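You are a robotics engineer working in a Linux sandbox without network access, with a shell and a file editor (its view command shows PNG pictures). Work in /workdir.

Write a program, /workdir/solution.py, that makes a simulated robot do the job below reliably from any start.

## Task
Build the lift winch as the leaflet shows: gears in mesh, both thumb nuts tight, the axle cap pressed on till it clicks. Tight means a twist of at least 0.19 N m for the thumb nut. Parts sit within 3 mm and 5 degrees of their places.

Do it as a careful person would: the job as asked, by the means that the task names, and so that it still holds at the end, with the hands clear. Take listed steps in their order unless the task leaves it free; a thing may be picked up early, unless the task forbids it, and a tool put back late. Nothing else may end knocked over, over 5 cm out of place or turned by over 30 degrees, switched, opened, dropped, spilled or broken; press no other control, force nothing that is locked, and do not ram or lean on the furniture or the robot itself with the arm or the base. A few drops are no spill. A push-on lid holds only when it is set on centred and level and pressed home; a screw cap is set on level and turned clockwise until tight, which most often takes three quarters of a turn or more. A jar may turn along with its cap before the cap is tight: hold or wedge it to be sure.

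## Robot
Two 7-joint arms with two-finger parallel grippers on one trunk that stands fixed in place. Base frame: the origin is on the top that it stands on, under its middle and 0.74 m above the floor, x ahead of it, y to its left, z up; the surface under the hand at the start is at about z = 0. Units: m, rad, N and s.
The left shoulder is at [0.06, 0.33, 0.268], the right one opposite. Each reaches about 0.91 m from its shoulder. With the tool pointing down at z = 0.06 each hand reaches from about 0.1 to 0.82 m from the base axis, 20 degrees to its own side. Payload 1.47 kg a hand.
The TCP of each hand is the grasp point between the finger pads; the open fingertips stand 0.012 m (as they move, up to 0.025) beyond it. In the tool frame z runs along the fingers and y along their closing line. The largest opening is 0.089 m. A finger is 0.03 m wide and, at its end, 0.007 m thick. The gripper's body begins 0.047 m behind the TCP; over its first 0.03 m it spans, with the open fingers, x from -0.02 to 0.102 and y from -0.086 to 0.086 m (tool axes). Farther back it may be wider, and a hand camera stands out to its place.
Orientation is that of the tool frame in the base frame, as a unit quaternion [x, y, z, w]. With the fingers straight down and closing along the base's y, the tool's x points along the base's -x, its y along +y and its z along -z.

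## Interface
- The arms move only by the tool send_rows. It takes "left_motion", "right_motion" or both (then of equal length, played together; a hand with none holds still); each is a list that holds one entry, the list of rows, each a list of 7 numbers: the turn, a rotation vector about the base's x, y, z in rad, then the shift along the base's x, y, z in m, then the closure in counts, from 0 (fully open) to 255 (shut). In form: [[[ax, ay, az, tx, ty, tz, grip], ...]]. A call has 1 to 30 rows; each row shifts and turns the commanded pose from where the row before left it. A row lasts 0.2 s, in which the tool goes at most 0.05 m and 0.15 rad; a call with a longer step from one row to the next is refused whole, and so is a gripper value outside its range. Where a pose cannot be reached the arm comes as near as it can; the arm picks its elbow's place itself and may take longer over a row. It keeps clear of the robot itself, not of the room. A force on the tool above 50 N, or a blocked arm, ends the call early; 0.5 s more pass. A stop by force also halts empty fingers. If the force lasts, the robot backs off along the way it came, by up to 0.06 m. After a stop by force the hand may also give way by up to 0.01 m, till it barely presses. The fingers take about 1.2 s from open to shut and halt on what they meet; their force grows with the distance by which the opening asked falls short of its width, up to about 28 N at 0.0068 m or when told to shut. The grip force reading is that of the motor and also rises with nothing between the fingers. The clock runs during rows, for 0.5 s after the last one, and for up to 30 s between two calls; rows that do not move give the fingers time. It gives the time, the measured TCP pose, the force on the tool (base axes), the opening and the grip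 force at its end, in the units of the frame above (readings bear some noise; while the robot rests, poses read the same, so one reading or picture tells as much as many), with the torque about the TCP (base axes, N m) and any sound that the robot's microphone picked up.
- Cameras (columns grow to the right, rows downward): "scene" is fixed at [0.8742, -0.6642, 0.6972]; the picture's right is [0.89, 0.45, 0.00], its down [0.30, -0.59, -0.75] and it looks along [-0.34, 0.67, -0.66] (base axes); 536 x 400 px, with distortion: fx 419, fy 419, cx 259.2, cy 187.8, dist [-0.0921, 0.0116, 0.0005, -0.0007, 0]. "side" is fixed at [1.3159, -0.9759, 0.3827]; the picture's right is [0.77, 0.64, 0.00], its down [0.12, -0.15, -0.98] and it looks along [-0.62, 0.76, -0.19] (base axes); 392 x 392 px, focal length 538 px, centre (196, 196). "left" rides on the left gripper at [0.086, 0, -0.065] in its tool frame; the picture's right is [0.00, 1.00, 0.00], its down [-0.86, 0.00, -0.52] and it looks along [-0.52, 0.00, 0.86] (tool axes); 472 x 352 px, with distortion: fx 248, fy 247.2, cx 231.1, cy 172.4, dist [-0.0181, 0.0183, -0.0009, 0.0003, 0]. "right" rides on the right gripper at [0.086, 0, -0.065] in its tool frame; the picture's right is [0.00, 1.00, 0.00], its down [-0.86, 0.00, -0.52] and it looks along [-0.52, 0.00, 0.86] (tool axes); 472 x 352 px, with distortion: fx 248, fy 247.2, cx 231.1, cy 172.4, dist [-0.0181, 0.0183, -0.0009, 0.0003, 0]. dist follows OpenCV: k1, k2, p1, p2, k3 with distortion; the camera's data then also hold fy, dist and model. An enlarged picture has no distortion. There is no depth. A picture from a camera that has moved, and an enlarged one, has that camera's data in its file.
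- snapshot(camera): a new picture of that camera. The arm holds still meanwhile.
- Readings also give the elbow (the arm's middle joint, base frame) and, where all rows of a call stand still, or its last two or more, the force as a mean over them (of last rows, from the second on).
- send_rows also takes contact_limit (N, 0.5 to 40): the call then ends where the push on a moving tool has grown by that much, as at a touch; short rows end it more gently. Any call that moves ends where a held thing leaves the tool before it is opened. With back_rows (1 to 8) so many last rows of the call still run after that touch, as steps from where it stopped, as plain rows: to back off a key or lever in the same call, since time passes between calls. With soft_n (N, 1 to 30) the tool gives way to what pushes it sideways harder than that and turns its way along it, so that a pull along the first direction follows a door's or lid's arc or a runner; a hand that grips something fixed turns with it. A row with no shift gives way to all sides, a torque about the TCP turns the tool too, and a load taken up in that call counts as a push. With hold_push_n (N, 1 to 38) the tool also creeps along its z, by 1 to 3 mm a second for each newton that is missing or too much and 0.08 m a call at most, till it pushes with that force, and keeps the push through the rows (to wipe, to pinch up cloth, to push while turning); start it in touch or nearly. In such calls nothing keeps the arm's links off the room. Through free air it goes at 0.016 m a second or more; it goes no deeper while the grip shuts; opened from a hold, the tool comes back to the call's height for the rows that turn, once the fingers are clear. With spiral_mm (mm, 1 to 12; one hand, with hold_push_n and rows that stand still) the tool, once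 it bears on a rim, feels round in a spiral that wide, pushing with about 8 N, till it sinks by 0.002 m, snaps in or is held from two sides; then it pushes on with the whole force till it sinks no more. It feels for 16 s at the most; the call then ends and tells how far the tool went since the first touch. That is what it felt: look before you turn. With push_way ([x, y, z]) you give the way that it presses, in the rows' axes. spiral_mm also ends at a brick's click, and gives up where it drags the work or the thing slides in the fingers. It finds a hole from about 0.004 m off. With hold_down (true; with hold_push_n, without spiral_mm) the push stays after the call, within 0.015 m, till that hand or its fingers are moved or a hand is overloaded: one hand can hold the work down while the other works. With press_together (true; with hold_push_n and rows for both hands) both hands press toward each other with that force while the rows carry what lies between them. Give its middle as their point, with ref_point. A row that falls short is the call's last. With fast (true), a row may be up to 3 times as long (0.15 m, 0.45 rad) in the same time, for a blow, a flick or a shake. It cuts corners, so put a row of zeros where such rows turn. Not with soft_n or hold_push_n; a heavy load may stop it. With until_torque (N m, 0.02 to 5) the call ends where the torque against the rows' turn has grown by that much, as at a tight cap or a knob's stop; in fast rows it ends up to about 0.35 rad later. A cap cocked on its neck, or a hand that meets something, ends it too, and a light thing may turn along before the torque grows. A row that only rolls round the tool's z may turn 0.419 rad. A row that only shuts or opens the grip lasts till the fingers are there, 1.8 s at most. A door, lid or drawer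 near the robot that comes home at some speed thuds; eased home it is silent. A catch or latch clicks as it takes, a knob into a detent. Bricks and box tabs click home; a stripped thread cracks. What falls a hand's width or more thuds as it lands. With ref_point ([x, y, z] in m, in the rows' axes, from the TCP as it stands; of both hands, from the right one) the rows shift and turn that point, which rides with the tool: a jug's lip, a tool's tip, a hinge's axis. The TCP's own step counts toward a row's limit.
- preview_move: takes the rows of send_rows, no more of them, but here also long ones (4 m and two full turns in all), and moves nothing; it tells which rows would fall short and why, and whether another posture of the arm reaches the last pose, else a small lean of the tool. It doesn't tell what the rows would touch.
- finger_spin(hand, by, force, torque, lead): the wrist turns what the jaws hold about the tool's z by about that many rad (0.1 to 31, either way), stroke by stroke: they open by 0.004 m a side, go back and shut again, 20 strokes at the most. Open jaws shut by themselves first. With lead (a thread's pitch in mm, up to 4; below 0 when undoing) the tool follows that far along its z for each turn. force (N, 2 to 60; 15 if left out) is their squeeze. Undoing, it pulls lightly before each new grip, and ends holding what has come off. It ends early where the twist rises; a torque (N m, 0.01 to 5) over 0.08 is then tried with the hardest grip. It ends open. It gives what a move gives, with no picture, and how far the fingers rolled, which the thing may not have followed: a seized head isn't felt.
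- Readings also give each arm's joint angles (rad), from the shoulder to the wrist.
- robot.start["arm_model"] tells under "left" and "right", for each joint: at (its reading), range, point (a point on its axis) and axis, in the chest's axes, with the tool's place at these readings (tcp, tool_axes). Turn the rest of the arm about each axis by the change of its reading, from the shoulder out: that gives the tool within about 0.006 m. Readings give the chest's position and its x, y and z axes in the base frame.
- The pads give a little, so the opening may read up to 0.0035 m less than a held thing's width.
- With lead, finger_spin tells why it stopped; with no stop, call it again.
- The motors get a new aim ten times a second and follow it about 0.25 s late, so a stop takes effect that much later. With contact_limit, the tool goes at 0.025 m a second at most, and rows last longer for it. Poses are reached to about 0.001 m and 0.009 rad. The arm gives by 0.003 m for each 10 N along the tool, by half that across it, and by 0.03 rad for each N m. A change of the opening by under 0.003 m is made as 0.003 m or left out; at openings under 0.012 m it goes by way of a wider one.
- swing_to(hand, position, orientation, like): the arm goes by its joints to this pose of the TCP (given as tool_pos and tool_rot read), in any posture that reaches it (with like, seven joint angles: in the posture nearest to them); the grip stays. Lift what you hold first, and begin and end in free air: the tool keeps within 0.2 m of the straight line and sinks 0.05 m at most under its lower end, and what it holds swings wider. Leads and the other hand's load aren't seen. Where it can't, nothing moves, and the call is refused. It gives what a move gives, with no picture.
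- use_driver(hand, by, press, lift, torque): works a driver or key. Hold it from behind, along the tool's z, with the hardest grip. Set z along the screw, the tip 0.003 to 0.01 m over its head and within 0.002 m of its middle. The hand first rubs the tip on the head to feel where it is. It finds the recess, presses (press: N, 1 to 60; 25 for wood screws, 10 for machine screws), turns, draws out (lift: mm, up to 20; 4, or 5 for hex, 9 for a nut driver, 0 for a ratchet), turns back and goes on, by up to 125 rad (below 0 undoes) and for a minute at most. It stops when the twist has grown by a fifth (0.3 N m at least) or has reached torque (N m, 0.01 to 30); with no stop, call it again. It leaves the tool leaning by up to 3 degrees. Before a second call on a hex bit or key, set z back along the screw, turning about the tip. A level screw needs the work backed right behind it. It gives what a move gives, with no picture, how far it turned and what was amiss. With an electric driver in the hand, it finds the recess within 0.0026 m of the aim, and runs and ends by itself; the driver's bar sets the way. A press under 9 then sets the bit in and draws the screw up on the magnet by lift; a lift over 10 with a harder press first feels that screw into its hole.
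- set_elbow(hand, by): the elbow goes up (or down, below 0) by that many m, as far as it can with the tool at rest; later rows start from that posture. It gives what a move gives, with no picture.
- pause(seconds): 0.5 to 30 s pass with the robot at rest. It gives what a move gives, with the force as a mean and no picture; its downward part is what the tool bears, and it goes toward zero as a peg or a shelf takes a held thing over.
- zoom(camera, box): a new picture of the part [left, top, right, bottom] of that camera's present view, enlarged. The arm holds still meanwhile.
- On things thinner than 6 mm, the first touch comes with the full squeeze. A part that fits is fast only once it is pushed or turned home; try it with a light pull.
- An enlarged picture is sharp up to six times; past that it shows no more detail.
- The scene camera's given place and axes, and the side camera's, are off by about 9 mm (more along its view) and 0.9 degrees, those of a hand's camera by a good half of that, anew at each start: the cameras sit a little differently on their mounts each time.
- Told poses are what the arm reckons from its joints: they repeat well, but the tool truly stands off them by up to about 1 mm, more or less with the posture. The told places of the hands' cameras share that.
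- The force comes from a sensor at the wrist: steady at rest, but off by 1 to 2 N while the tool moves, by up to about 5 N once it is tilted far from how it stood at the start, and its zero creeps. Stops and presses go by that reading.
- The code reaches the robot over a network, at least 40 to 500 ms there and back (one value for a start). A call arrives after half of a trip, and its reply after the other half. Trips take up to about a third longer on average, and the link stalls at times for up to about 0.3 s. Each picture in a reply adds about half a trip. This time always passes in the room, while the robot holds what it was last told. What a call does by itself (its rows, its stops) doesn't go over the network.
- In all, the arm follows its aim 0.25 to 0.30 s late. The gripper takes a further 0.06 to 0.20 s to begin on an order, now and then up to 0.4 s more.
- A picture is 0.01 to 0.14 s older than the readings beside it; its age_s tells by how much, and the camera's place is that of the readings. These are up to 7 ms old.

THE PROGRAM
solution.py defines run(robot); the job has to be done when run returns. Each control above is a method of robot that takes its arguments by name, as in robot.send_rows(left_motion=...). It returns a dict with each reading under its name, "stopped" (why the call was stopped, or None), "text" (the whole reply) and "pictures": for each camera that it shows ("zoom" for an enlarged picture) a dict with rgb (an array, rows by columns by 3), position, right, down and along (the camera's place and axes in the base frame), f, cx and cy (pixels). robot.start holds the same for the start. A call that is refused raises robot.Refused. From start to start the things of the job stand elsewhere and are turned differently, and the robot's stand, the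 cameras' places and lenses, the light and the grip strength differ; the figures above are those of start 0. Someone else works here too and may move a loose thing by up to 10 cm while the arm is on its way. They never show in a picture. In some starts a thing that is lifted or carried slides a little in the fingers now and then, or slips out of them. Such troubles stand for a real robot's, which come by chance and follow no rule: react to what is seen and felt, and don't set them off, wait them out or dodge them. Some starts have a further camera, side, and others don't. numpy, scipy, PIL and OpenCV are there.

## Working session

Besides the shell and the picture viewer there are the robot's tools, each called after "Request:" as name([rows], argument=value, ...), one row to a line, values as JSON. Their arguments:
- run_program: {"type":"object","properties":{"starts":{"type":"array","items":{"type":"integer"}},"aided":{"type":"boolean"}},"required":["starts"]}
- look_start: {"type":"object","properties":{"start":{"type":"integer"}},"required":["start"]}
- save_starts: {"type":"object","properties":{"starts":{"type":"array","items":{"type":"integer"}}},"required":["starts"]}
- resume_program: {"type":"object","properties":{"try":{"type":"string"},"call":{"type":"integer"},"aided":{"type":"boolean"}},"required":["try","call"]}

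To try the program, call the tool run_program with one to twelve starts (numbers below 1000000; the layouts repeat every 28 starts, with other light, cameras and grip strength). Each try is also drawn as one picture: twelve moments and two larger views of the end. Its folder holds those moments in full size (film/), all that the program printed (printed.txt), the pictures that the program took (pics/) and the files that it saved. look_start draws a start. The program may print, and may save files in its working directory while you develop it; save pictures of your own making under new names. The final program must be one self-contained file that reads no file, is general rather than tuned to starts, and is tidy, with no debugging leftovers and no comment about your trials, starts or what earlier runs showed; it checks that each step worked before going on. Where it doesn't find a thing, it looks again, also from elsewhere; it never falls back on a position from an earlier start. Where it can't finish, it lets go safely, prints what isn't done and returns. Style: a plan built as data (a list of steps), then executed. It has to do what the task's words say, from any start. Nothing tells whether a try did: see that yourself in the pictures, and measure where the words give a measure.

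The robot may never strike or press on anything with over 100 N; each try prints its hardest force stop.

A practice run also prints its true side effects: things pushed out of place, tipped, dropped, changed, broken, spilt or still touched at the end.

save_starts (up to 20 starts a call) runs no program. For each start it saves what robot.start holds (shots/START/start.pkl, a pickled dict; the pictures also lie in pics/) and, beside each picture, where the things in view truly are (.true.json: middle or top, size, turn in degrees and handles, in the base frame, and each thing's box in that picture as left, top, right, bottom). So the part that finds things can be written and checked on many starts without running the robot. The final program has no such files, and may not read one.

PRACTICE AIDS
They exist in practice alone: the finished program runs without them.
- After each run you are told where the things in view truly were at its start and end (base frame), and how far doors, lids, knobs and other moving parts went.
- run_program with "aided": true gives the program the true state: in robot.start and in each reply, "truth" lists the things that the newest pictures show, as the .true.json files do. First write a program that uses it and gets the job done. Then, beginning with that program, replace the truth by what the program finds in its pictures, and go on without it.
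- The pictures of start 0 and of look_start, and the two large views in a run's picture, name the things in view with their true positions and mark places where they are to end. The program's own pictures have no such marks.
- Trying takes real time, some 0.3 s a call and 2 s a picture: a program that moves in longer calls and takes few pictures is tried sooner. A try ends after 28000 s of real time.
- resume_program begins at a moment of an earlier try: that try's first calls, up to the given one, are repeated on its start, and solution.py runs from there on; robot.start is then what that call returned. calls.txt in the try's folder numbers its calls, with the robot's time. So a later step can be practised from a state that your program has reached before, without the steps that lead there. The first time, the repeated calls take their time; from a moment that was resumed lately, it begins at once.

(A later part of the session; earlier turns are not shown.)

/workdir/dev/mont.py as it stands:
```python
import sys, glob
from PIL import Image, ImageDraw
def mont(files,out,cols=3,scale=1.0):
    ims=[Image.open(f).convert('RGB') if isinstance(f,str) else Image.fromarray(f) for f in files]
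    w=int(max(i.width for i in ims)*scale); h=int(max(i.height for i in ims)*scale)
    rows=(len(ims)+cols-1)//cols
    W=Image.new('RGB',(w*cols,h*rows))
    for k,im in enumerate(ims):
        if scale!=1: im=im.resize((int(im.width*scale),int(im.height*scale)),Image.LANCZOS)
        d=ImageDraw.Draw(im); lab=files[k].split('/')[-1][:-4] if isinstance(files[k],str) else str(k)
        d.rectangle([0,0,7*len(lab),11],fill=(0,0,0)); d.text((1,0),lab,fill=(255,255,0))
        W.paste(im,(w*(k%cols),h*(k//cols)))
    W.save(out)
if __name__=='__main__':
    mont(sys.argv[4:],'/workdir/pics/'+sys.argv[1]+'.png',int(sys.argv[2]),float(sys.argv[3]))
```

```bash
cd /workdir; dev/lg 027_start2 170 | sed -n 2,16p; dev/lg 027_start2 150 | grep -E " base |gauged" | awk '{printf "%s ", $0; print ""}' | cut -c1-70 | paste - - | head -30;  dev/lg 027_start9 150 | grep -v -E "candidates|kept|last look|gripped| base 0|=====|gauged|reached|plan |in hand|lowered 0 6" | grep -v -E "search .* True 0\.[4-9]" | cut -c1-140
```

```text
9s c7 scene project board 0.6673 [531.3 -74.8 0 0 0 0]
9s c7 near project board 0.3379 [522.1 -66.1 0 0 0 0.5] #1
9s c7 scene leaflet 0.3706 [268.6 -102.8 0 0 0 4.3]
9s c7 near leaflet 0.2356 [279.5 -76.3 0 0 0 0.9] #2
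9s c7 near base 0.2191 [466.0 -71.5 12.0 0 0 89.5]
9s c7 ===== 1 calibrate: left camera
33s c21 calibrated left [0.64 0.65 0.57 0.61 0.57] [465.1 -70.2 12.2 -0.1 0 90.2] [4.3 1.5 3.9 -0.2 0.3 -0.4] [0.47, 0.39]
33s c21 ===== 2 calibrate: right camera
55s c35 calibrated right [0.68 0.7  0.6  0.61 0.54] [464.5 -69.6 10.7 0 0.1 90.5] [-3.9 3.2 0.9 0.1 0.2 0.1] [0.54, 0.57]
55s c35 ===== 3 survey: parts
100s c78 fixture winch base 0.3181 [-0.7 -1.6 0.2 0 0 -0.4]
100s c78 fixture project board 0.4203 [3.9 -3.8 0 0 0 -0.2]
100s c78 fixture leaflet 0.29 [16.2 3.9 0 0 0 -0.3]
100s c78 fixture far leaflet 0.3771 [26.4 12.4 0 0 0 -0.8]
100s c78 search double gear True 0.3957 [338.8 -331.7 -1.7 -0.5 0.3 0.1]
9s c7 near base 0.2191 [466.0 -71.5 12.0 0 0 89.5] 	100s c78 fixture winch base 0.3181 [-0.7 -1.6 0.2 0 0 -0.4] 
162s c96 base 0.6225 [1.0 1.2 -0.1 0 0 0.4] #7 	174s c103 base 0.6672 [0 -0.2 -0.1 0 0 0] #8 
174s c104 gauged double gear 0.6365 [0 -0.2 14.1 0 0 -134.7] #9 	215s c121 base 0.6229 [-0.8 0.8 0 0 0 0] #13 
228s c128 base 0.6463 [0.1 0 -0.2 0 0 0] #14 	228s c129 gauged brass collar 0.6209 [36.4 0 12.4 0 0 45.3] #15 
303s c186 fixture winch base 0.2655 [-0.5 -1.5 0.2 0 0 -0.4] 	303s c186 fixture far winch base 0.2644 [-0.5 -1.5 0.2 0 0 -0.4] 
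464s c264 fixture winch base 0.2966 [1.2 3.1 -0.1 0 0 0.3] 	464s c264 fixture far winch base 0.2815 [0 -0.7 0.2 0 0 -0.1] 
633s c344 fixture winch base 0.2916 [0 -0.1 -0.1 0 0 -0.1] 	633s c344 fixture far winch base 0.2356 [-0.9 -2.8 0.1 0 0 -1.0] 
736s c382 base 0.6926 [-0.3 -1.1 0.3 0 0 0.1] #37 	753s c392 base 0.6579 [-0.1 0 0 0 0 0.1] #38 
753s c393 gauged drive pinion 0.6416 [-36.5 -0.2 14.5 0 0 36.2] #39 	786s c410 base 0.5876 [-0.5 -0.5 -0.4 0 0 0] #43 
797s c417 base 0.6657 [0.1 0.1 0.3 0 0 0] #44 	797s c418 gauged drum gear 0.5898 [36.5 -0.2 25.3 0 0 -164.2] #45 
832s c436 base 0.6431 [0.1 0.1 0 0 0 0] #49 	848s c446 base 0.6705 [0 -0.1 -0.3 0 0 -0.1] #50 
848s c447 gauged string drum 0.6621 [36.2 0.1 36.9 0 0 -175.5] #51 	931s c506 fixture winch base 0.2374 [-0.4 -1.2 0.1 0 0 -0.9] 
931s c506 fixture far winch base 0.2366 [-0.4 -1.1 0.1 0 0 -0.9] 	976s c524 base 0.566 [-0.2 0.6 0.8 0 0 0.8] #58 
988s c531 base 0.6108 [0.3 0.1 0.3 0 0 -0.1] #59 	988s c532 gauged white spacer 0.6769 [-0.1 -0.2 36.5 0 0 94.3] #60 
1017s c549 base 0.5865 [0 0.5 0.1 0 0 0] #64 	1031s c557 base 0.5948 [0.2 0.3 -0.1 0 0 0] #65 
1031s c558 gauged black pillar 0.6698 [-85.1 -0.3 14.3 0 0 39.7] #66 	1129s c598 base 0.6503 [0.4 -1.6 -0.4 0 0 0.2] #73 
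1142s c605 base 0.6775 [0.3 0.1 0 0 0 0] #74 	1142s c606 gauged black pillar 0.619 [84.5 -0.5 13.9 0 0 -83.1] #75 
1181s c623 base 0.63 [0 0.6 -0.1 0 0 0.1] #79 	1194s c631 base 0.6614 [0 0 -0.3 0 0 0] #80 
1194s c632 gauged top plate 0.7816 [-0.1 -0.3 65.0 0 0 0] #81 	1232s c650 base 0.6186 [-0.6 0.6 0.8 0 0 -0.3] #85 
1242s c657 base 0.5855 [-0.1 0 0 0 0 0.1] #86 	1242s c658 gauged thumb nut 0.71 [-85.0 0.1 78.9 0 0 164.3] #87 
1275s c675 base 0.6625 [0.1 -1.0 0.2 0 0 0] #91 	1285s c682 base 0.6722 [-0.3 0.3 -0.2 0 0 -0.1] #92 
1285s c683 gauged thumb nut 0.7218 [85.4 0 79.6 0 0 -17.9] #93 	1330s c705 base 0.6642 [1.0 1.4 -0.6 0 0 0.3] #98 
1344s c713 base 0.7341 [0.1 -0.5 -0.2 0 0 0] #99 	1344s c714 gauged winch crank 0.4898 [-36.1 0.5 75.1 0 0 -90.0] #100 
1378s c732 base 0.6775 [-0.7 -0.7 1.1 0 0 -0.2] #104 	1389s c739 base 0.7224 [-0.1 0 0.3 0 0 0] #105 
1389s c740 gauged axle cap 0.572 [-36.5 -0.1 89.6 0 0 -149.3] #106 	1402s c744 base 0.6879 [-0.4 0.3 -0.8 0 0 0.3] #107 
1418s c751 base 0.6737 [0.2 -0.1 -0.1 0 0 0] #108 	1418s c752 gauged axle cap 0.5423 [-36.6 -0.1 89.1 0 0 -1.5] #109 
8s c7 scene project board 0.6277 [534.3 -69.6 0 0 0 -0.1]
8s c7 near project board 0.28 [521.8 -68.3 0 0 0 -0.1] #1
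8s c7 scene leaflet 0.4198 [297.1 -72.2 0 0 0 -10.2]
8s c7 near leaflet 0.4234 [294.7 -67.0 0 0 0 -10.0] #2
26s c21 calibrated left [0.61 0.62 0.61 0.57 0.56] [440.3 -109.9 11.7 0 0 -122.7] [-0.2 -0.8 -4.8 -0.2 0.5 0.2] [0.5, 0.48]
44s c35 calibrated right [0.68 0.64 0.7  0.59 0.5 ] [439.1 -109.0 11.1 -0.1 0.1 -122.6] [-1.7 4.1 1.6 0.2 -0.3 0.2] [0.47, 0.48]
74s c78 fixture project board 0.3335 [3.0 0.9 0 0 0 0.1]
74s c78 fixture leaflet 0.4593 [-3.1 -5.5 0 0 0 -0.3]
74s c78 search drum gear True 0.3917 [354.8 -329.3 4.3 -4.4 -14.0 32.2]
74s c78 search thumb nut True 0.235 [687.4 -58.0 9.7 -0.6 4.4 1.8]
74s c78 search brass collar True 0.2116 [683.0 -154.8 -1.5 -1.2 -1.3 -1.7]
74s c78 search axle cap True 0.3772 [612.3 70.4 10.9 -0.8 -0.3 -0.6]
74s c78 search thumb nut False 0.4488 [371.4 159.2 6.8 -75.3 0.3 147.9]
74s c78 search brass collar False 0.372 [675.7 -154.1 6.1 -0.6 93.9 1.9]
74s c78 surveyed #3
94s c83 inspected double gear right 0.7419 [449.2 -275.9 11.3 0 0 0.1] [449.3 -275.6 9.2 -0.8 0 -1.0] #4
117s c99 touch [-0.1 -0.1 0 0 0 0] [-0.5 -0.3 47.6 0 0.2 0] 61.6 [-2.3 -1.  -0.4]
131s c110 inspected brass collar right 0.72 [687.5 -154.6 6.8 -122.3 -7.4 123.7] [687.7 -153.8 5.3 122.5 2.7 -131.1] #10
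157s c120 landing [555.6 -279.5 43.5 74.0 128.2 -23.3] [565.6 -297.2 29.2 11.8 24.5 -66.2]
167s c122 landed [2.1 -0.5 2.0 -0.2 -0.2 0] [-0.1 -0.3  0.9]
178s c128 inspected brass collar right 0.8232 [563.3 -291.6 11.0 0 0 -4.9] [565.0 -296.9 26.5 11.8 24.2 -66.1] #13
221s c144 touch [0.1 -0.1 0 0 0 0] [-0.2 -0.6 47.1 0.4 0.2 0.3] 61.15 [ 0.2  0.8 -0.2]
234s c153 inspected drive pinion right 0.7381 [471.5 -356.9 11.7 0 0 141.8] [471.4 -357.0 9.7 -0.2 0.1 54.6] #19
259s c169 touch [-0.1 0 0 0 0 0] [-0.5 0 73.1 0.1 0 0.4] 87.08 [ 0.1 -0.6  0.1]
275s c178 inspected drum gear right 0.7477 [355.3 -329.5 6.8 -4.4 -14.7 32.5] [354.8 -329.3 4.3 -4.4 -14.0 32.2] #25
302s c194 touch [-0.1 0 0 0 0 0] [-0.2 0.1 35.2 0 0 0] 61.24 [ 0.  -0.2 -0.2]
314s c203 inspected string drum right 0.7146 [548.6 -421.7 -0.5 0 0 0.1] [548.7 -422.0 -3.1 0 -0.3 -0.1] #31
343s c219 touch [0 -0.1 0 0 0 0] [0.7 0 16.5 0.1 -0.1 0] 52.52 [-0.2 -0.3 -0.3]
354s c229 inspected white spacer left 0.7365 [443.0 282.3 -0.2 0 0 96.9] [443.2 282.5 -1.5 -0.2 0.2 -1.2] #37
378s c245 touch [0.1 0 0 0 0 0] [-0.3 0.6 25.1 0.1 -0.4 -0.2] 61.14 [ 0.2  0.  -0.1]
392s c254 inspected black pillar left 0.7909 [476.3 74.2 11.9 0 0 -0.8] [476.6 74.6 12.6 -0.5 0.1 -6.1] #43
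418s c270 touch [0 0.1 0 0 0 0] [-0.3 -0.2 61.7 0.1 0.2 0.2] 75.68 [-0.4 -0.1 -0.1]
433s c279 inspected black pillar left 0.8089 [378.1 202.0 11.7 0 0 12.5] [378.6 202.8 12.9 0.1 0.3 -0.6] #49
461s c295 touch [0 0.1 0 0 0 0] [0 -0.5 59.8 -0.1 0 -0.1] 73.79 [-1.1  0.2 -0.5]
463s c297 lowered 0 9 [84.7 0.7 71.9 -0.1 0.1 -75.1] [-0.7  0.3 -0.4]
466s c298 lowered 0 12 [85.4 0 13.3 0 0.1 -75.1] [-3.3  3.7  6.9]
488s c310 inspected top plate left 0.001347 [295.5 47.9 2.3 -14.3 14.6 -100.0] [295.5 47.9 2.1 -14.6 17.4 -99.1] #55
488s c310 TROUBLE the top plate is not where it was seen
526s c354 fixture project board 0.3854 [0 -0.2 -0.1 0 0 -0.1]
526s c354 fixture leaflet 0.04044 [-15.9 5.7 0 0 0 -1.0]
526s c354 fixture far leaflet 0.4343 [-40.4 37.8 0 0 0 6.3]
526s c354 surveyed #56
536s c358 inspected top plate right 0.8503 [599.5 -68.9 20.7 0 0 89.9] [599.9 -68.3 20.3 -0.5 -0.7 89.9] #57
563s c374 touch [0 0 0 0 0 0] [-0.3 0.6 10.8 -0.1 0.4 0] 75.84 [-0.1 -0.6 -1. ]
566s c376 lowered 0 9 [-0.7 0.5 74.0 -0.1 0.4 0] [-0.7 -0.6  0.7]
567s c377 lowered 0 12 [-0.5 0.3 73.8 -0.2 0.4 0] [-1.  -0.9  0.6]
575s c386 inspected top plate right 0.7754 [439.3 -108.8 76.4 0 0 -122.8] [439.5 -109.5 76.2 -0.1 0.1 -122.8] #63
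590s c390 inspected thumb nut right 0.7931 [687.5 -54.6 -0.4 0 0 2.1] [687.3 -54.1 -0.7 -1.0 3.9 0.6] #64
614s c400 landing [526.3 128.2 45.6 178.4 0 23.7] [522.9 128.4 12.0 -0.2 0 0.7]
621s c402 landed [-0.8 -0.8 0.7 0.2 0.3 0.4] [0.  0.1 0.7]
634s c409 inspected thumb nut left 0.731 [523.6 129.7 11.9 0 0 -55.6] [522.5 129.4 11.1 0.1 -0.3 0.4] #67
658s c425 touch [0.1 0 0 0 0 0] [0.2 0.1 0.4 -0.2 -0.2 0.1] 79.98 [ 0.2  0.3 -0.7]
673s c436 inspected thumb nut left 0.7014 [371.1 158.5 7.4 -71.0 1.1 148.0] [371.1 158.7 7.3 -74.2 6.8 148.4] #73
693s c446 landing [513.3 80.2 44.5 0 145.0 0] [517.9 80.3 13.2 -2.6 9.5 -22.0]
703s c448 landed [0.6 0 0.8 0.3 0 0] [-0.2  0.4 -0.3]
712s c454 inspected thumb nut left 0.7573 [518.7 80.1 11.9 0 0 -24.2] [517.9 80.2 12.2 -2.7 9.4 -22.2] #76
736s c470 touch [-0.1 0.1 0 0 0 0] [0 0 0.1 0 0.3 -0.2] 79.71 [-0.9  2.1  2. ]
750s c480 turn read 0.3906 [-35.7 -1.4 13.1 0 0 -43.5] #82
754s c484 inspected winch crank right 0.6072 [660.7 -262.8 12.3 0 0 -120.6] [660.6 -263.0 10.6 -0.8 -0.1 -120.9] #83
784s c500 touch [0 0 0 0 0 0] [-0.1 0.5 2.4 0.4 0.1 0.2] 77.41 [-0.6 -0.5  0.5]
799s c511 inspected axle cap left 0.5309 [612.2 70.2 12.0 0 0 -2.0] [612.2 70.4 10.7 0.4 -0.1 -4.4] #89
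821s c527 touch [0 0.1 0 0 0 0] [-0.1 -0.1 0 0.3 0 -0.2] 89.96 [-0.2 -0.1 -0.6]
838s c538 on cap [0.5 -0.2 -0.5 0 0 -0.1] [-0.9 -0.9  0.8]
841s c539 HEARD snap send_rows
841s c539 pressed 15 [-0.3 1.0 0.9 -0.2 0.1 -0.1] [-6.3 -3.7 15.4]
```

```bash
cd /workdir; dev/lg 027_start9 200 | grep -E "top plate|^48[0-9]s|^47[0-9]s" | head; sed -n '301,312p' runs/027_start9/calls.txt; python dev/mont.py m 3 0.55 runs/027_start9/dbg/055_*jpg  runs/027_start9/dbg/002_[13]*jpg; python dev/mont.py m2 2 0.45 runs/027_start9/dbg/003_[03]*jpg  runs/027_start9/dbg/056_[03]*jpg
```

```text
74s c78 search top plate True 0.6322 [295.5 47.9 2.1 -14.6 17.4 -99.1]
470s c301 base 0.5566 [-0.2 -0.1 0 0 0 0] #53
470s c302 gauged black pillar 0.5552 [85.1 -0.1 13.4 0 0 -74.2] #54
470s c302 ===== 12 fit: top plate (front stud, yellow, blue, red, back stud)
477s c306 candidates [(18, np.float32(0.0)), (15, np.float32(0.16))]
482s c308 candidates [(17, np.float32(0.0)), (10, np.float32(0.15))]
488s c310 candidates [(18, np.float32(0.0)), (30, np.float32(0.16))]
488s c310 inspected top plate left 0.001347 [295.5 47.9 2.3 -14.3 14.6 -100.0] [295.5 47.9 2.1 -14.6 17.4 -99.1] #55
488s c310 TROUBLE the top plate is not where it was seen
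526s c354 search top plate True 0.567 [599.9 -68.3 20.3 -0.5 -0.7 89.9]
301 469.7 s zoom
302 469.9 s zoom
303 475.4 s swing_to
304 475.5 s zoom
305 477.2 s swing_to
306 477.3 s zoom
307 482.0 s swing_to
308 482.1 s zoom
309 487.9 s swing_to
310 488.1 s zoom
311 492.5 s send_rows
312 497.2 s swing_to
```

View /workdir/runs/027_start9/film.png

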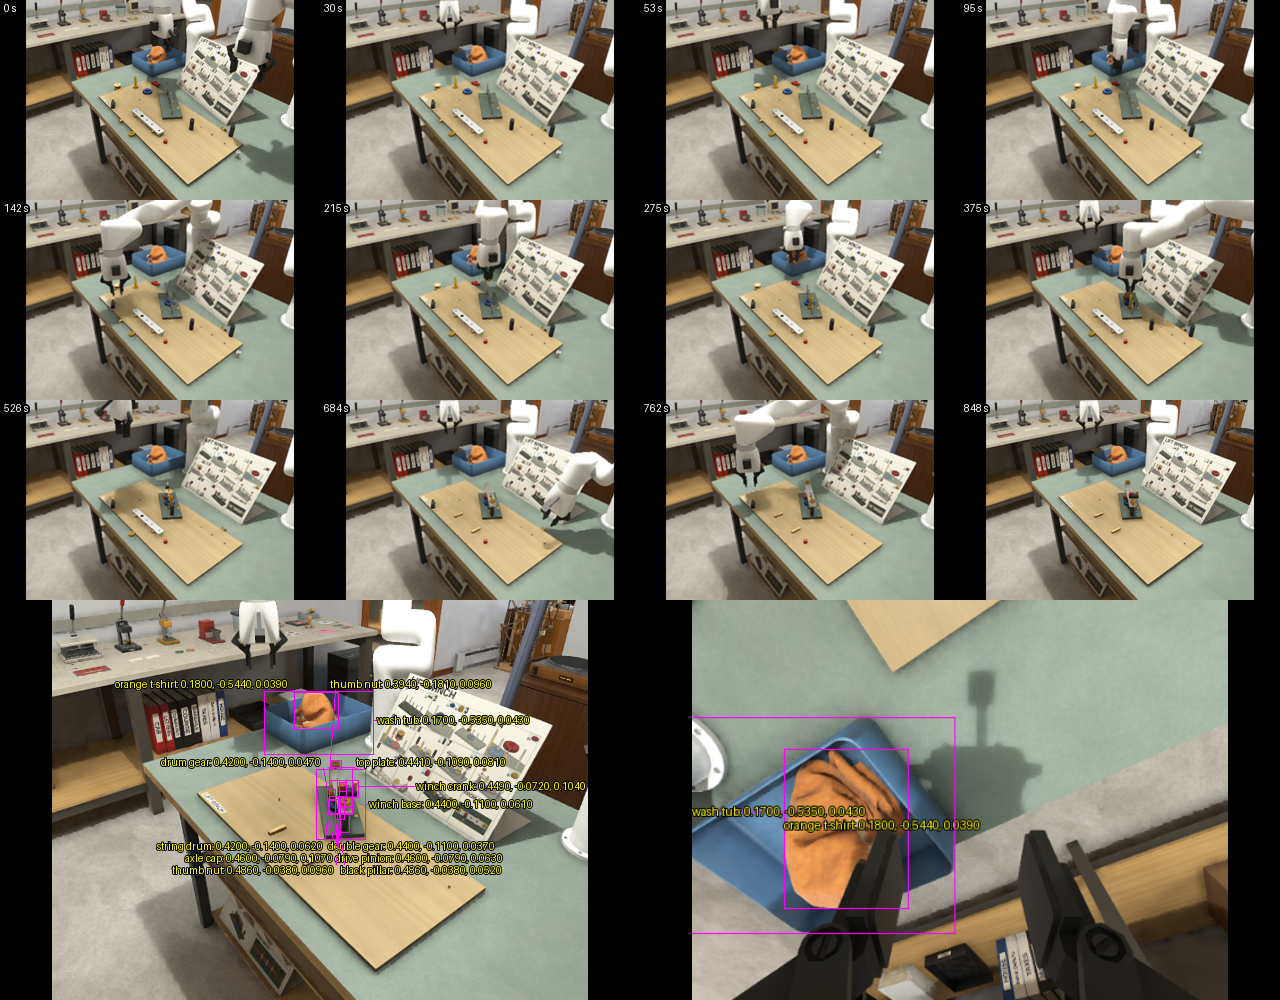

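View /workdir/pics/m.png

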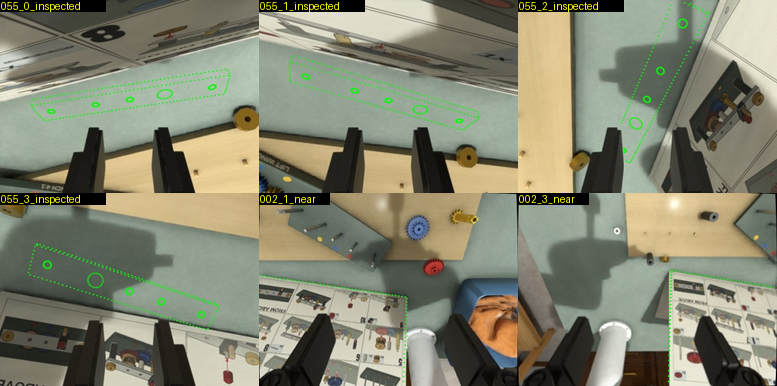

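```bash
cd /workdir; ls runs/027_start9/film; python - <<'EOF'
import glob,sys
sys.path.insert(0,'dev'); from mont import mont
from PIL import Image
import numpy as np
fs=sorted(glob.glob('runs/027_start9/film/*'))
mont([np.array(Image.open(f).convert('RGB').crop((200,0,536,280)).resize((470,392))) for f in [fs[0],fs[5],fs[6],fs[7],fs[8],fs[11]]],'pics/m.png',3)
EOF
dev/lg 027_start9 200 | grep -E "^(3[4-9]|4[0-6]).s" | grep -E "plan|insp"
```

```text
00_0s.png
01_30s.png
02_53s.png
03_95s.png
04_142s.png
05_215s.png
06_275s.png
07_375s.png
08_526s.png
09_684s.png
10_762s.png
11_848s.png
354s c229 inspected white spacer left 0.7365 [443.0 282.3 -0.2 0 0 96.9] [443.2 282.5 -1.5 -0.2 0.2 -1.2] #37
354s c229 plan white spacer left 0.7235 0.014 [4.0 0 30.5 0 180.0 0] [443.6 286.3 30.3 -117.9 136.0 0] [439.4 -109.3 48.0 0.1 0.1 57.4]
392s c254 inspected black pillar left 0.7909 [476.3 74.2 11.9 0 0 -0.8] [476.6 74.6 12.6 -0.5 0.1 -6.1] #43
392s c254 plan black pillar left 8.663e-06 0.018 [0 0 54.5 0 180.0 0] [476.3 74.2 66.4 -142.1 110.5 0] [486.4 -37.8 25.1 0 0.1 -107.6]
433s c279 inspected black pillar left 0.8089 [378.1 202.0 11.7 0 0 12.5] [378.6 202.8 12.9 0.1 0.3 -0.6] #49
433s c279 plan black pillar left 0.1098 0.018 [0 0 54.5 0 180.0 0] [378.1 202.0 66.2 -86.6 157.8 0] [394.7 -181.1 25.3 0.1 -0.1 162.4]
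```

View /workdir/pics/m.png

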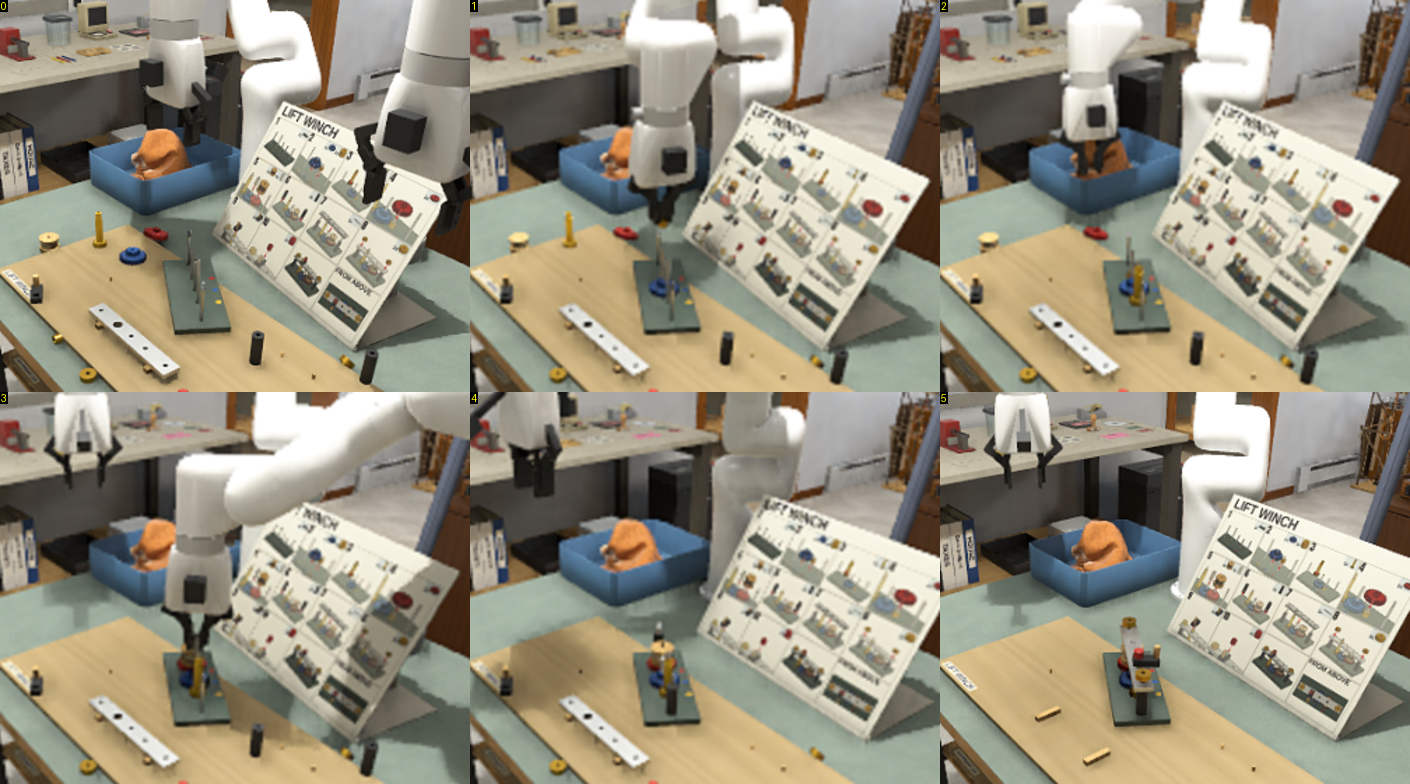

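```bash
cd /workdir; ls; wc -l src/*.py; ls dev; ls -d */ | head -60
```

```text
dev
pics
runs
shots
solution.py
src
start0
truth.pkl
   226 src/a_geometry.py
    98 src/b_parts.py
   195 src/c_fitting.py
   189 src/d_search.py
   144 src/e_chain.py
   237 src/f_world.py
   246 src/g_arm.py
   201 src/h_grasps.py
   592 src/j_job.py
    35 src/k_plan.py
  2163 total
__pycache__
build.py
cal0.pkl
cal10.pkl
cal11.pkl
cal12.pkl
cal13.pkl
cal2.pkl
cal3.pkl
cal4.pkl
cal5.pkl
cal6.pkl
cal8.pkl
cal9.pkl
col.pkl
collect.py
corr1.pkl
devtools.py
ed.py
fing.pkl
lg
lib.py
mont.py
run_aided.py
run_dev.py
st.py
t_arm.py
t_arm2.py
t_big.py
t_cal.py
t_cal2.py
t_col.py
t_dim.py
t_dim2.py
t_f.py
t_fing.py
t_fing2.py
t_fing3.py
t_fing4.py
t_found.py
t_grip.py
t_hand.py
t_plan.py
t_search.py
t_show.py
t_spots.py
t_tub.py
t_x.py
tmp.py
x_crank.py
x_entry.py
x_fing.py
x_nut.py
x_spin.py
xl.py
dev/
pics/
runs/
shots/
src/
start0/
```

```bash
cd /workdir; cat src/a_geometry.py src/b_parts.py
```

```text
import functools
import itertools
from dataclasses import dataclass, field

import cv2
import numpy as np
from scipy.spatial.transform import Rotation

MM = 0.001
UP = np.array([0.0, 0.0, 1.0])


# --------------------------------------------------------------------------------------
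# Poses (4 x 4 matrices)
# --------------------------------------------------------------------------------------

def pose(position=(0, 0, 0), rotation=None):
    result = np.eye(4)
    result[:3, 3] = position
    if rotation is not None:
        result[:3, :3] = rotation
    return result


def shift(x=0.0, y=0.0, z=0.0):
    return pose((x, y, z))


def turn(axis, degrees):
    """A turn about the origin; axis is 'x', 'y', 'z' or a unit vector."""
    vector = np.eye(3)["xyz".index(axis)] if isinstance(axis, str) else np.asarray(axis)
    return pose(rotation=cv2.Rodrigues(vector * np.radians(degrees))[0])


def nudge(step):
    """The pose for three shifts followed by a rotation vector."""
    return pose(step[:3], cv2.Rodrigues(np.array(step[3:6], float))[0])


def inverse(frame):
    return pose(-frame[:3, :3].T @ frame[:3, 3], frame[:3, :3].T)


def apply(frame, points):
    return np.asarray(points) @ frame[:3, :3].T + frame[:3, 3]


def unit(vectors):
    return vectors / np.maximum(np.linalg.norm(vectors, axis=-1, keepdims=True), 1e-12)


def rotation_between(start, end):
    return Rotation.from_matrix(end[:3, :3] @ start[:3, :3].T).as_rotvec()


def angle_between(first, second):
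    return np.degrees(np.arccos(np.clip(np.dot(unit(first), unit(second)), -1, 1)))


def tip_over(start, end):
    """The shortest turn that takes the direction start to the direction end."""
    axis = np.cross(start, end)
    if np.linalg.norm(axis) < 1e-9:
        axis = np.cross(start, np.eye(3)[np.argmin(np.abs(start))])
    return turn(unit(axis), angle_between(start, end))


def heading(vector):
    return np.degrees(np.arctan2(vector[1], vector[0]))


def wrap(degrees, period=360.0):
    return (degrees + period / 2) % period - period / 2


# --------------------------------------------------------------------------------------
# Shapes: convex pieces that give edges to look for and volumes to keep clear of
# --------------------------------------------------------------------------------------

def circle(radius, at=(0, 0), sides=24):
    angles = np.arange(sides) * 2 * np.pi / sides
    return np.c_[np.cos(angles), np.sin(angles)] * radius + at


def oblong(x0, x1, y0, y1):
    return np.array([(x0, y0), (x1, y0), (x1, y1), (x0, y1)], float)


def square(side):
    return oblong(-side / 2, side / 2, -side / 2, side / 2)


def ring(outline, z):
    return np.c_[outline, np.full(len(outline), float(z))] * MM


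def prism(outline, z0, z1):
    return np.array([ring(outline, z0), ring(outline, z1)])


def lathe(*profile, at=(0, 0), sides=24):
    """A round convex piece through the (radius, height) pairs, from the bottom up."""
    return np.array([ring(circle(radius, at, sides), z) for radius, z in profile])


def face_normals(rings):
    """Outward normals of a piece's bands of faces, its two ends included."""
    sides = unit(np.cross(np.roll(rings, -1, 1)[:-1] - rings[:-1], rings[1:] - rings[:-1]))
    end = unit(np.cross(rings[0, 1] - rings[0, 0], rings[0, 2] - rings[0, 1]))
    ends = np.tile(end, (1, rings.shape[1], 1))
    return np.concatenate([-ends, sides, ends])


class Volume:
    """A union of convex pieces, each given as a stack of rings."""

    def __init__(self, pieces):
        self.pieces = pieces
        planes = []
        for rings in pieces:
            normals = face_normals(rings)
            corners = np.concatenate([rings[:1], rings])
            found = np.concatenate([normals, (normals * corners).sum(2, keepdims=True)], 2)
            planes.append(np.vstack([found[0, :1], found[1:-1].reshape(-1, 4), found[-1, :1]]))
        self.first = np.cumsum([0] + [len(group) for group in planes[:-1]])
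        self.boxes = np.array([len(group) == 6 for group in planes])
        self.planes = np.vstack(planes)
        self.corners = np.vstack([rings.reshape(-1, 3) for rings in pieces])
        self.low, self.high = self.corners.min(0), self.corners.max(0)
        self.middle = (self.low + self.high) / 2
        self.radius = np.linalg.norm(self.corners - self.middle, axis=1).max()

    def skin(self):
        """Points along all edges."""
        points = []
        for rings in self.pieces:
            for starts, ends in ((rings, np.roll(rings, -1, 1)), (rings[:-1], rings[1:])):
                for start, end in zip(starts.reshape(-1, 3), ends.reshape(-1, 3)):
                    count = min(int(np.linalg.norm(end - start) / (4 * MM)) + 1, 40)
                    points.append(np.linspace(start, end, count, endpoint=False))
        return np.vstack(points)

    def distance(self, points):
        """How far each point lies outside (below zero: inside); a bit less near round edges."""
        heights = points @ self.planes[:, :3].T - self.planes[:, 3]
        over_face = np.maximum.reduceat(heights, self.first, 1)
        over_edge = np.sqrt(np.add.reduceat(np.maximum(heights, 0) ** 2, self.first, 1))
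        return np.where(self.boxes & (over_face > 0), over_edge, over_face).min(1)

    def gap(self, other, frame, enough=25 * MM):
        """The distance to another volume that stands at frame, but no more than enough."""
        if np.linalg.norm(apply(frame, other.middle) - self.middle) > self.radius + other.radius + enough:
            return enough
        for volume, points in ((self, apply(frame, other.skin)), (other, apply(inverse(frame), self.skin))):
            near = ((points > volume.low - enough) & (points < volume.high + enough)).all(1)
            if near.any():
                enough = min(enough, volume.distance(points[near]).min())
        return enough

    def clear_share(self, points, eye, skin=0.15 * MM):
        """How much of the line from the eye to each point is free, up to the first piece."""
        if not len(points):
            return np.zeros(0)
        start = (self.planes[:, :3] @ eye - self.planes[:, 3] + skin).astype(np.float32)
        slope = ((points - eye) @ self.planes[:, :3].T).astype(np.float32)
        slope[slope == 0] = 1e-12
        crossing = -start / slope
        enter = np.maximum(np.maximum.reduceat(np.where(slope < 0, crossing, 0), self.first, 1), 0)
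        leave = np.minimum(np.minimum.reduceat(np.where(slope > 0, crossing, 1), self.first, 1), 1)
        return np.where(enter < leave, enter, 1).min(1)

    def hides(self, points, eye):
        return self.clear_share(points, eye) < 1


class Shape(Volume):
    """A volume with the edges that a camera sees on it.

    marks are (ring, facing) pairs: bores and dots on faces that look up (1) or down (-1).
    hulls are further pieces that take up room, but whose own edges are not looked for.
    """

    def __init__(self, pieces, marks=(), hulls=(), spacing=2.0):
        super().__init__(list(pieces))
        self.bulk = Volume(list(pieces) + list(hulls))
        edges = []
        for rings in pieces:
            normals = face_normals(rings)
            for level, corners in enumerate(rings):
                edges += zip(corners, np.roll(corners, -1, 0), normals[level], normals[level + 1])
            for low, high, band in zip(rings, rings[1:], normals[1:]):
                edges += zip(low, high, band, np.roll(band, 1, 0))
        for corners, facing in marks:
            edges += [(start, end, UP * facing, UP * facing)
                      for start, end in zip(corners, np.roll(corners, -1, 0))]
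        samples = []
        for start, end, one, other in edges:
            count = max(1, round(np.linalg.norm(end - start) / (spacing * MM)))
            samples += [np.r_[start + (end - start) * (k + 0.5) / count, end - start, one, other]
                        for k in range(count)]
        samples = np.array(samples)
        self.points, self.tangents = samples[:, :3], unit(samples[:, 3:6])
        self.normals = samples[:, 6:9], samples[:, 9:]
        bend = (self.normals[0] * self.normals[1]).sum(1)
        self.sharp = (bend < 0.8) | (bend > 0.9999)

    def core(self):
        """Points well inside, where the shape's colour shows."""
        sizes = np.array([np.prod(np.ptp(rings, (0, 1))) ** (2 / 3) for rings in self.pieces])
        random, points = np.random.default_rng(0), []
        for rings, count in zip(self.pieces, np.round(40 * sizes / sizes.sum()).astype(int)):
            corners = rings.reshape(-1, 3)
            mixtures = random.dirichlet(np.full(len(corners), 1.5 / len(corners)), count)
            points.append(0.85 * mixtures @ corners + 0.15 * corners.mean(0))
        return np.vstack(points)

    def edges(self, eye, most=np.inf):
        """The edge samples that face the eye (given in the shape's own frame)."""
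        sight = unit(eye - self.points)
        one, other = ((normals * sight).sum(1) for normals in self.normals)
        outline = (one > 0) != (other > 0)
        chosen = np.flatnonzero(outline | (self.sharp & (np.minimum(one, other) > 0.1)))
        chosen = chosen[::int(len(chosen) / most) + 1]
        return chosen[~self.bulk.hides(self.points[chosen], eye)]


# --------------------------------------------------------------------------------------
# The kit, in mm. Each part's frame has z along its bore and its origin under that bore.
# --------------------------------------------------------------------------------------

PINS = {"front stud": (-85, 86.4), "yellow": (-36.5, 98), "blue": (0, 72.4),
        "red": (36.5, 72.4), "back stud": (85, 86.4)}  # place along the base, height of the tip
BOARD_TOP = 12 * MM


def bores(radius, low, high, x=0):
    return [(ring(circle(radius, (x, 0)), low), -1), (ring(circle(radius, (x, 0)), high), 1)]


def cylinder(radius, low, high, sides=24):
    return lathe((radius, low), (radius, high), sides=sides)


def tube(radius, height):
    return Shape([cylinder(radius, 0, height)], bores(3.4, 0, height))


def rising_face(half_width, depth):
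    """The leaflet's sheet, which leans back from its foot at x = 0."""
    slab = prism(oblong(-4, 0, -half_width, half_width), 0, depth)
    return apply(shift(z=4 * MM) @ turn("y", -35), slab)


BASE = Shape([prism(oblong(-104.2, 104.2, -44.5, 44.5), 0.8, 14)]
             + [lathe((3, 14), (3, top - 1.6), (2, top), at=(x, 0), sides=16) for x, top in PINS.values()],
             [(ring(circle(5.1, (x, -36), 16), 14.2), 1) for x in (-36.5, 0, 36.5)], spacing=4)
BOARD = Shape([prism(oblong(-150, 150, -330, 330), 0, 12)], spacing=10)
LEAFLET = Shape([rising_face(210, 310)], spacing=10, hulls=[prism(oblong(-195, 0, -210, 210), 0, 4)])
TUB_RIM, TUB_LOAD = 86, 150  # heights of the wash tub beside the board, and of what lies in it


@dataclass(eq=False)
class Kind:
    shape: Shape
    colour: str
    height: float  # of its bore
    bands: tuple  # where the pads can take it: (width, from height, to height)
    count: int = 1
    reversible: bool = False  # fits either way up
    period: float = 0  # the turn about its bore after which it looks the same; 0 if round
    flats: tuple = ()  # if it is taken by two flat sides: the places along x to take it at

    def tilt(self, frame):
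        degrees = angle_between(frame[:3, 2], UP)
        return min(degrees, 180 - degrees) if self.reversible else degrees

    def likelihood(self, frame):
        return 1 - self.tilt(frame) / 1800

    def right_way_up(self, frame):
        if self.reversible and frame[2, 2] < 0:
            return frame @ shift(z=self.height * MM) @ turn("x", 180)
        return frame


KIT = {
    "double gear": Kind(
        Shape([cylinder(21.5, 0, 10, 48), cylinder(9.5, 10, 22)], bores(3.25, 0, 22),
              [cylinder(25.8, 0.5, 9), cylinder(13.8, 10, 21)]),
        "blue", 22, ((27.6, 12, 20), (51.6, 1, 9))),
    "drum gear": Kind(
        Shape([cylinder(21.5, 0, 10, 48), prism(square(11.8), 10, 18)], bores(3.3, 0, 18),
              [cylinder(25.8, 0.5, 9)]),
        "red", 18, ((51.6, 1, 9),), period=90),
    "drive pinion": Kind(
        Shape([cylinder(9.5, 0, 10), cylinder(7, 10, 61), prism(square(9.6), 61, 73)], bores(3.3, 0, 73),
              [cylinder(13.8, 0.5, 9)]),
        "gold", 73, ((14, 12, 61),), period=90),
    "string drum": Kind(
        Shape([cylinder(20, 0, 9, 32), cylinder(16.3, 9, 24), cylinder(20, 24, 28, 32)],
              [bores(3.5, 0, 28)[1], (ring(square(12.8), 0), -1)]),
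        "wood", 28, ((40, 0, 28),)),
    "winch crank": Kind(
        Shape([prism(oblong(-10, 32.8, -9.8, 9.8), 0, 12),
               lathe((5.4, 12), (5.4, 32.5), (4, 34), at=(27, 0), sides=16)],
              [(ring(square(10.5), 0), -1), (ring(square(10.5), 12), 1)]),
        "black", 12, ((19.6, 0, 12),), period=360, flats=(4, 12, 20)),
    "top plate": Kind(
        Shape([prism(oblong(-100, 100, -15, 15), 0, 8)],
              [mark for name, (x, _) in PINS.items()
               for mark in bores(7.6 if name == "yellow" else 3.55, 0, 8, x)], spacing=4),
        "white", 8, ((30, 0, 8),), reversible=True, period=360, flats=(0, 20, -20, 40, -40)),
    "black pillar": Kind(tube(9, 51), "black", 51, ((18, 0, 51),), count=2, reversible=True),
    "thumb nut": Kind(
        Shape([cylinder(12.3, 2, 11), cylinder(7, 0, 2)], bores(3.3, 0, 11)),
        "gold", 11, ((24.6, 2, 11),), count=2),
    "white spacer": Kind(tube(7, 28), "white", 28, ((14, 0, 28),), reversible=True),
    "brass collar": Kind(tube(8, 12), "gold", 12, ((16, 0, 12),), reversible=True),
    "axle cap": Kind(
        Shape([lathe((8, 0), (8, 12), (4.8, 14.5))], [bores(3, 0, 0)[0], (ring(circle(4.8), 14.5), 1)]),
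        "red", 14.5, ((16, 0, 12),)),
}
```

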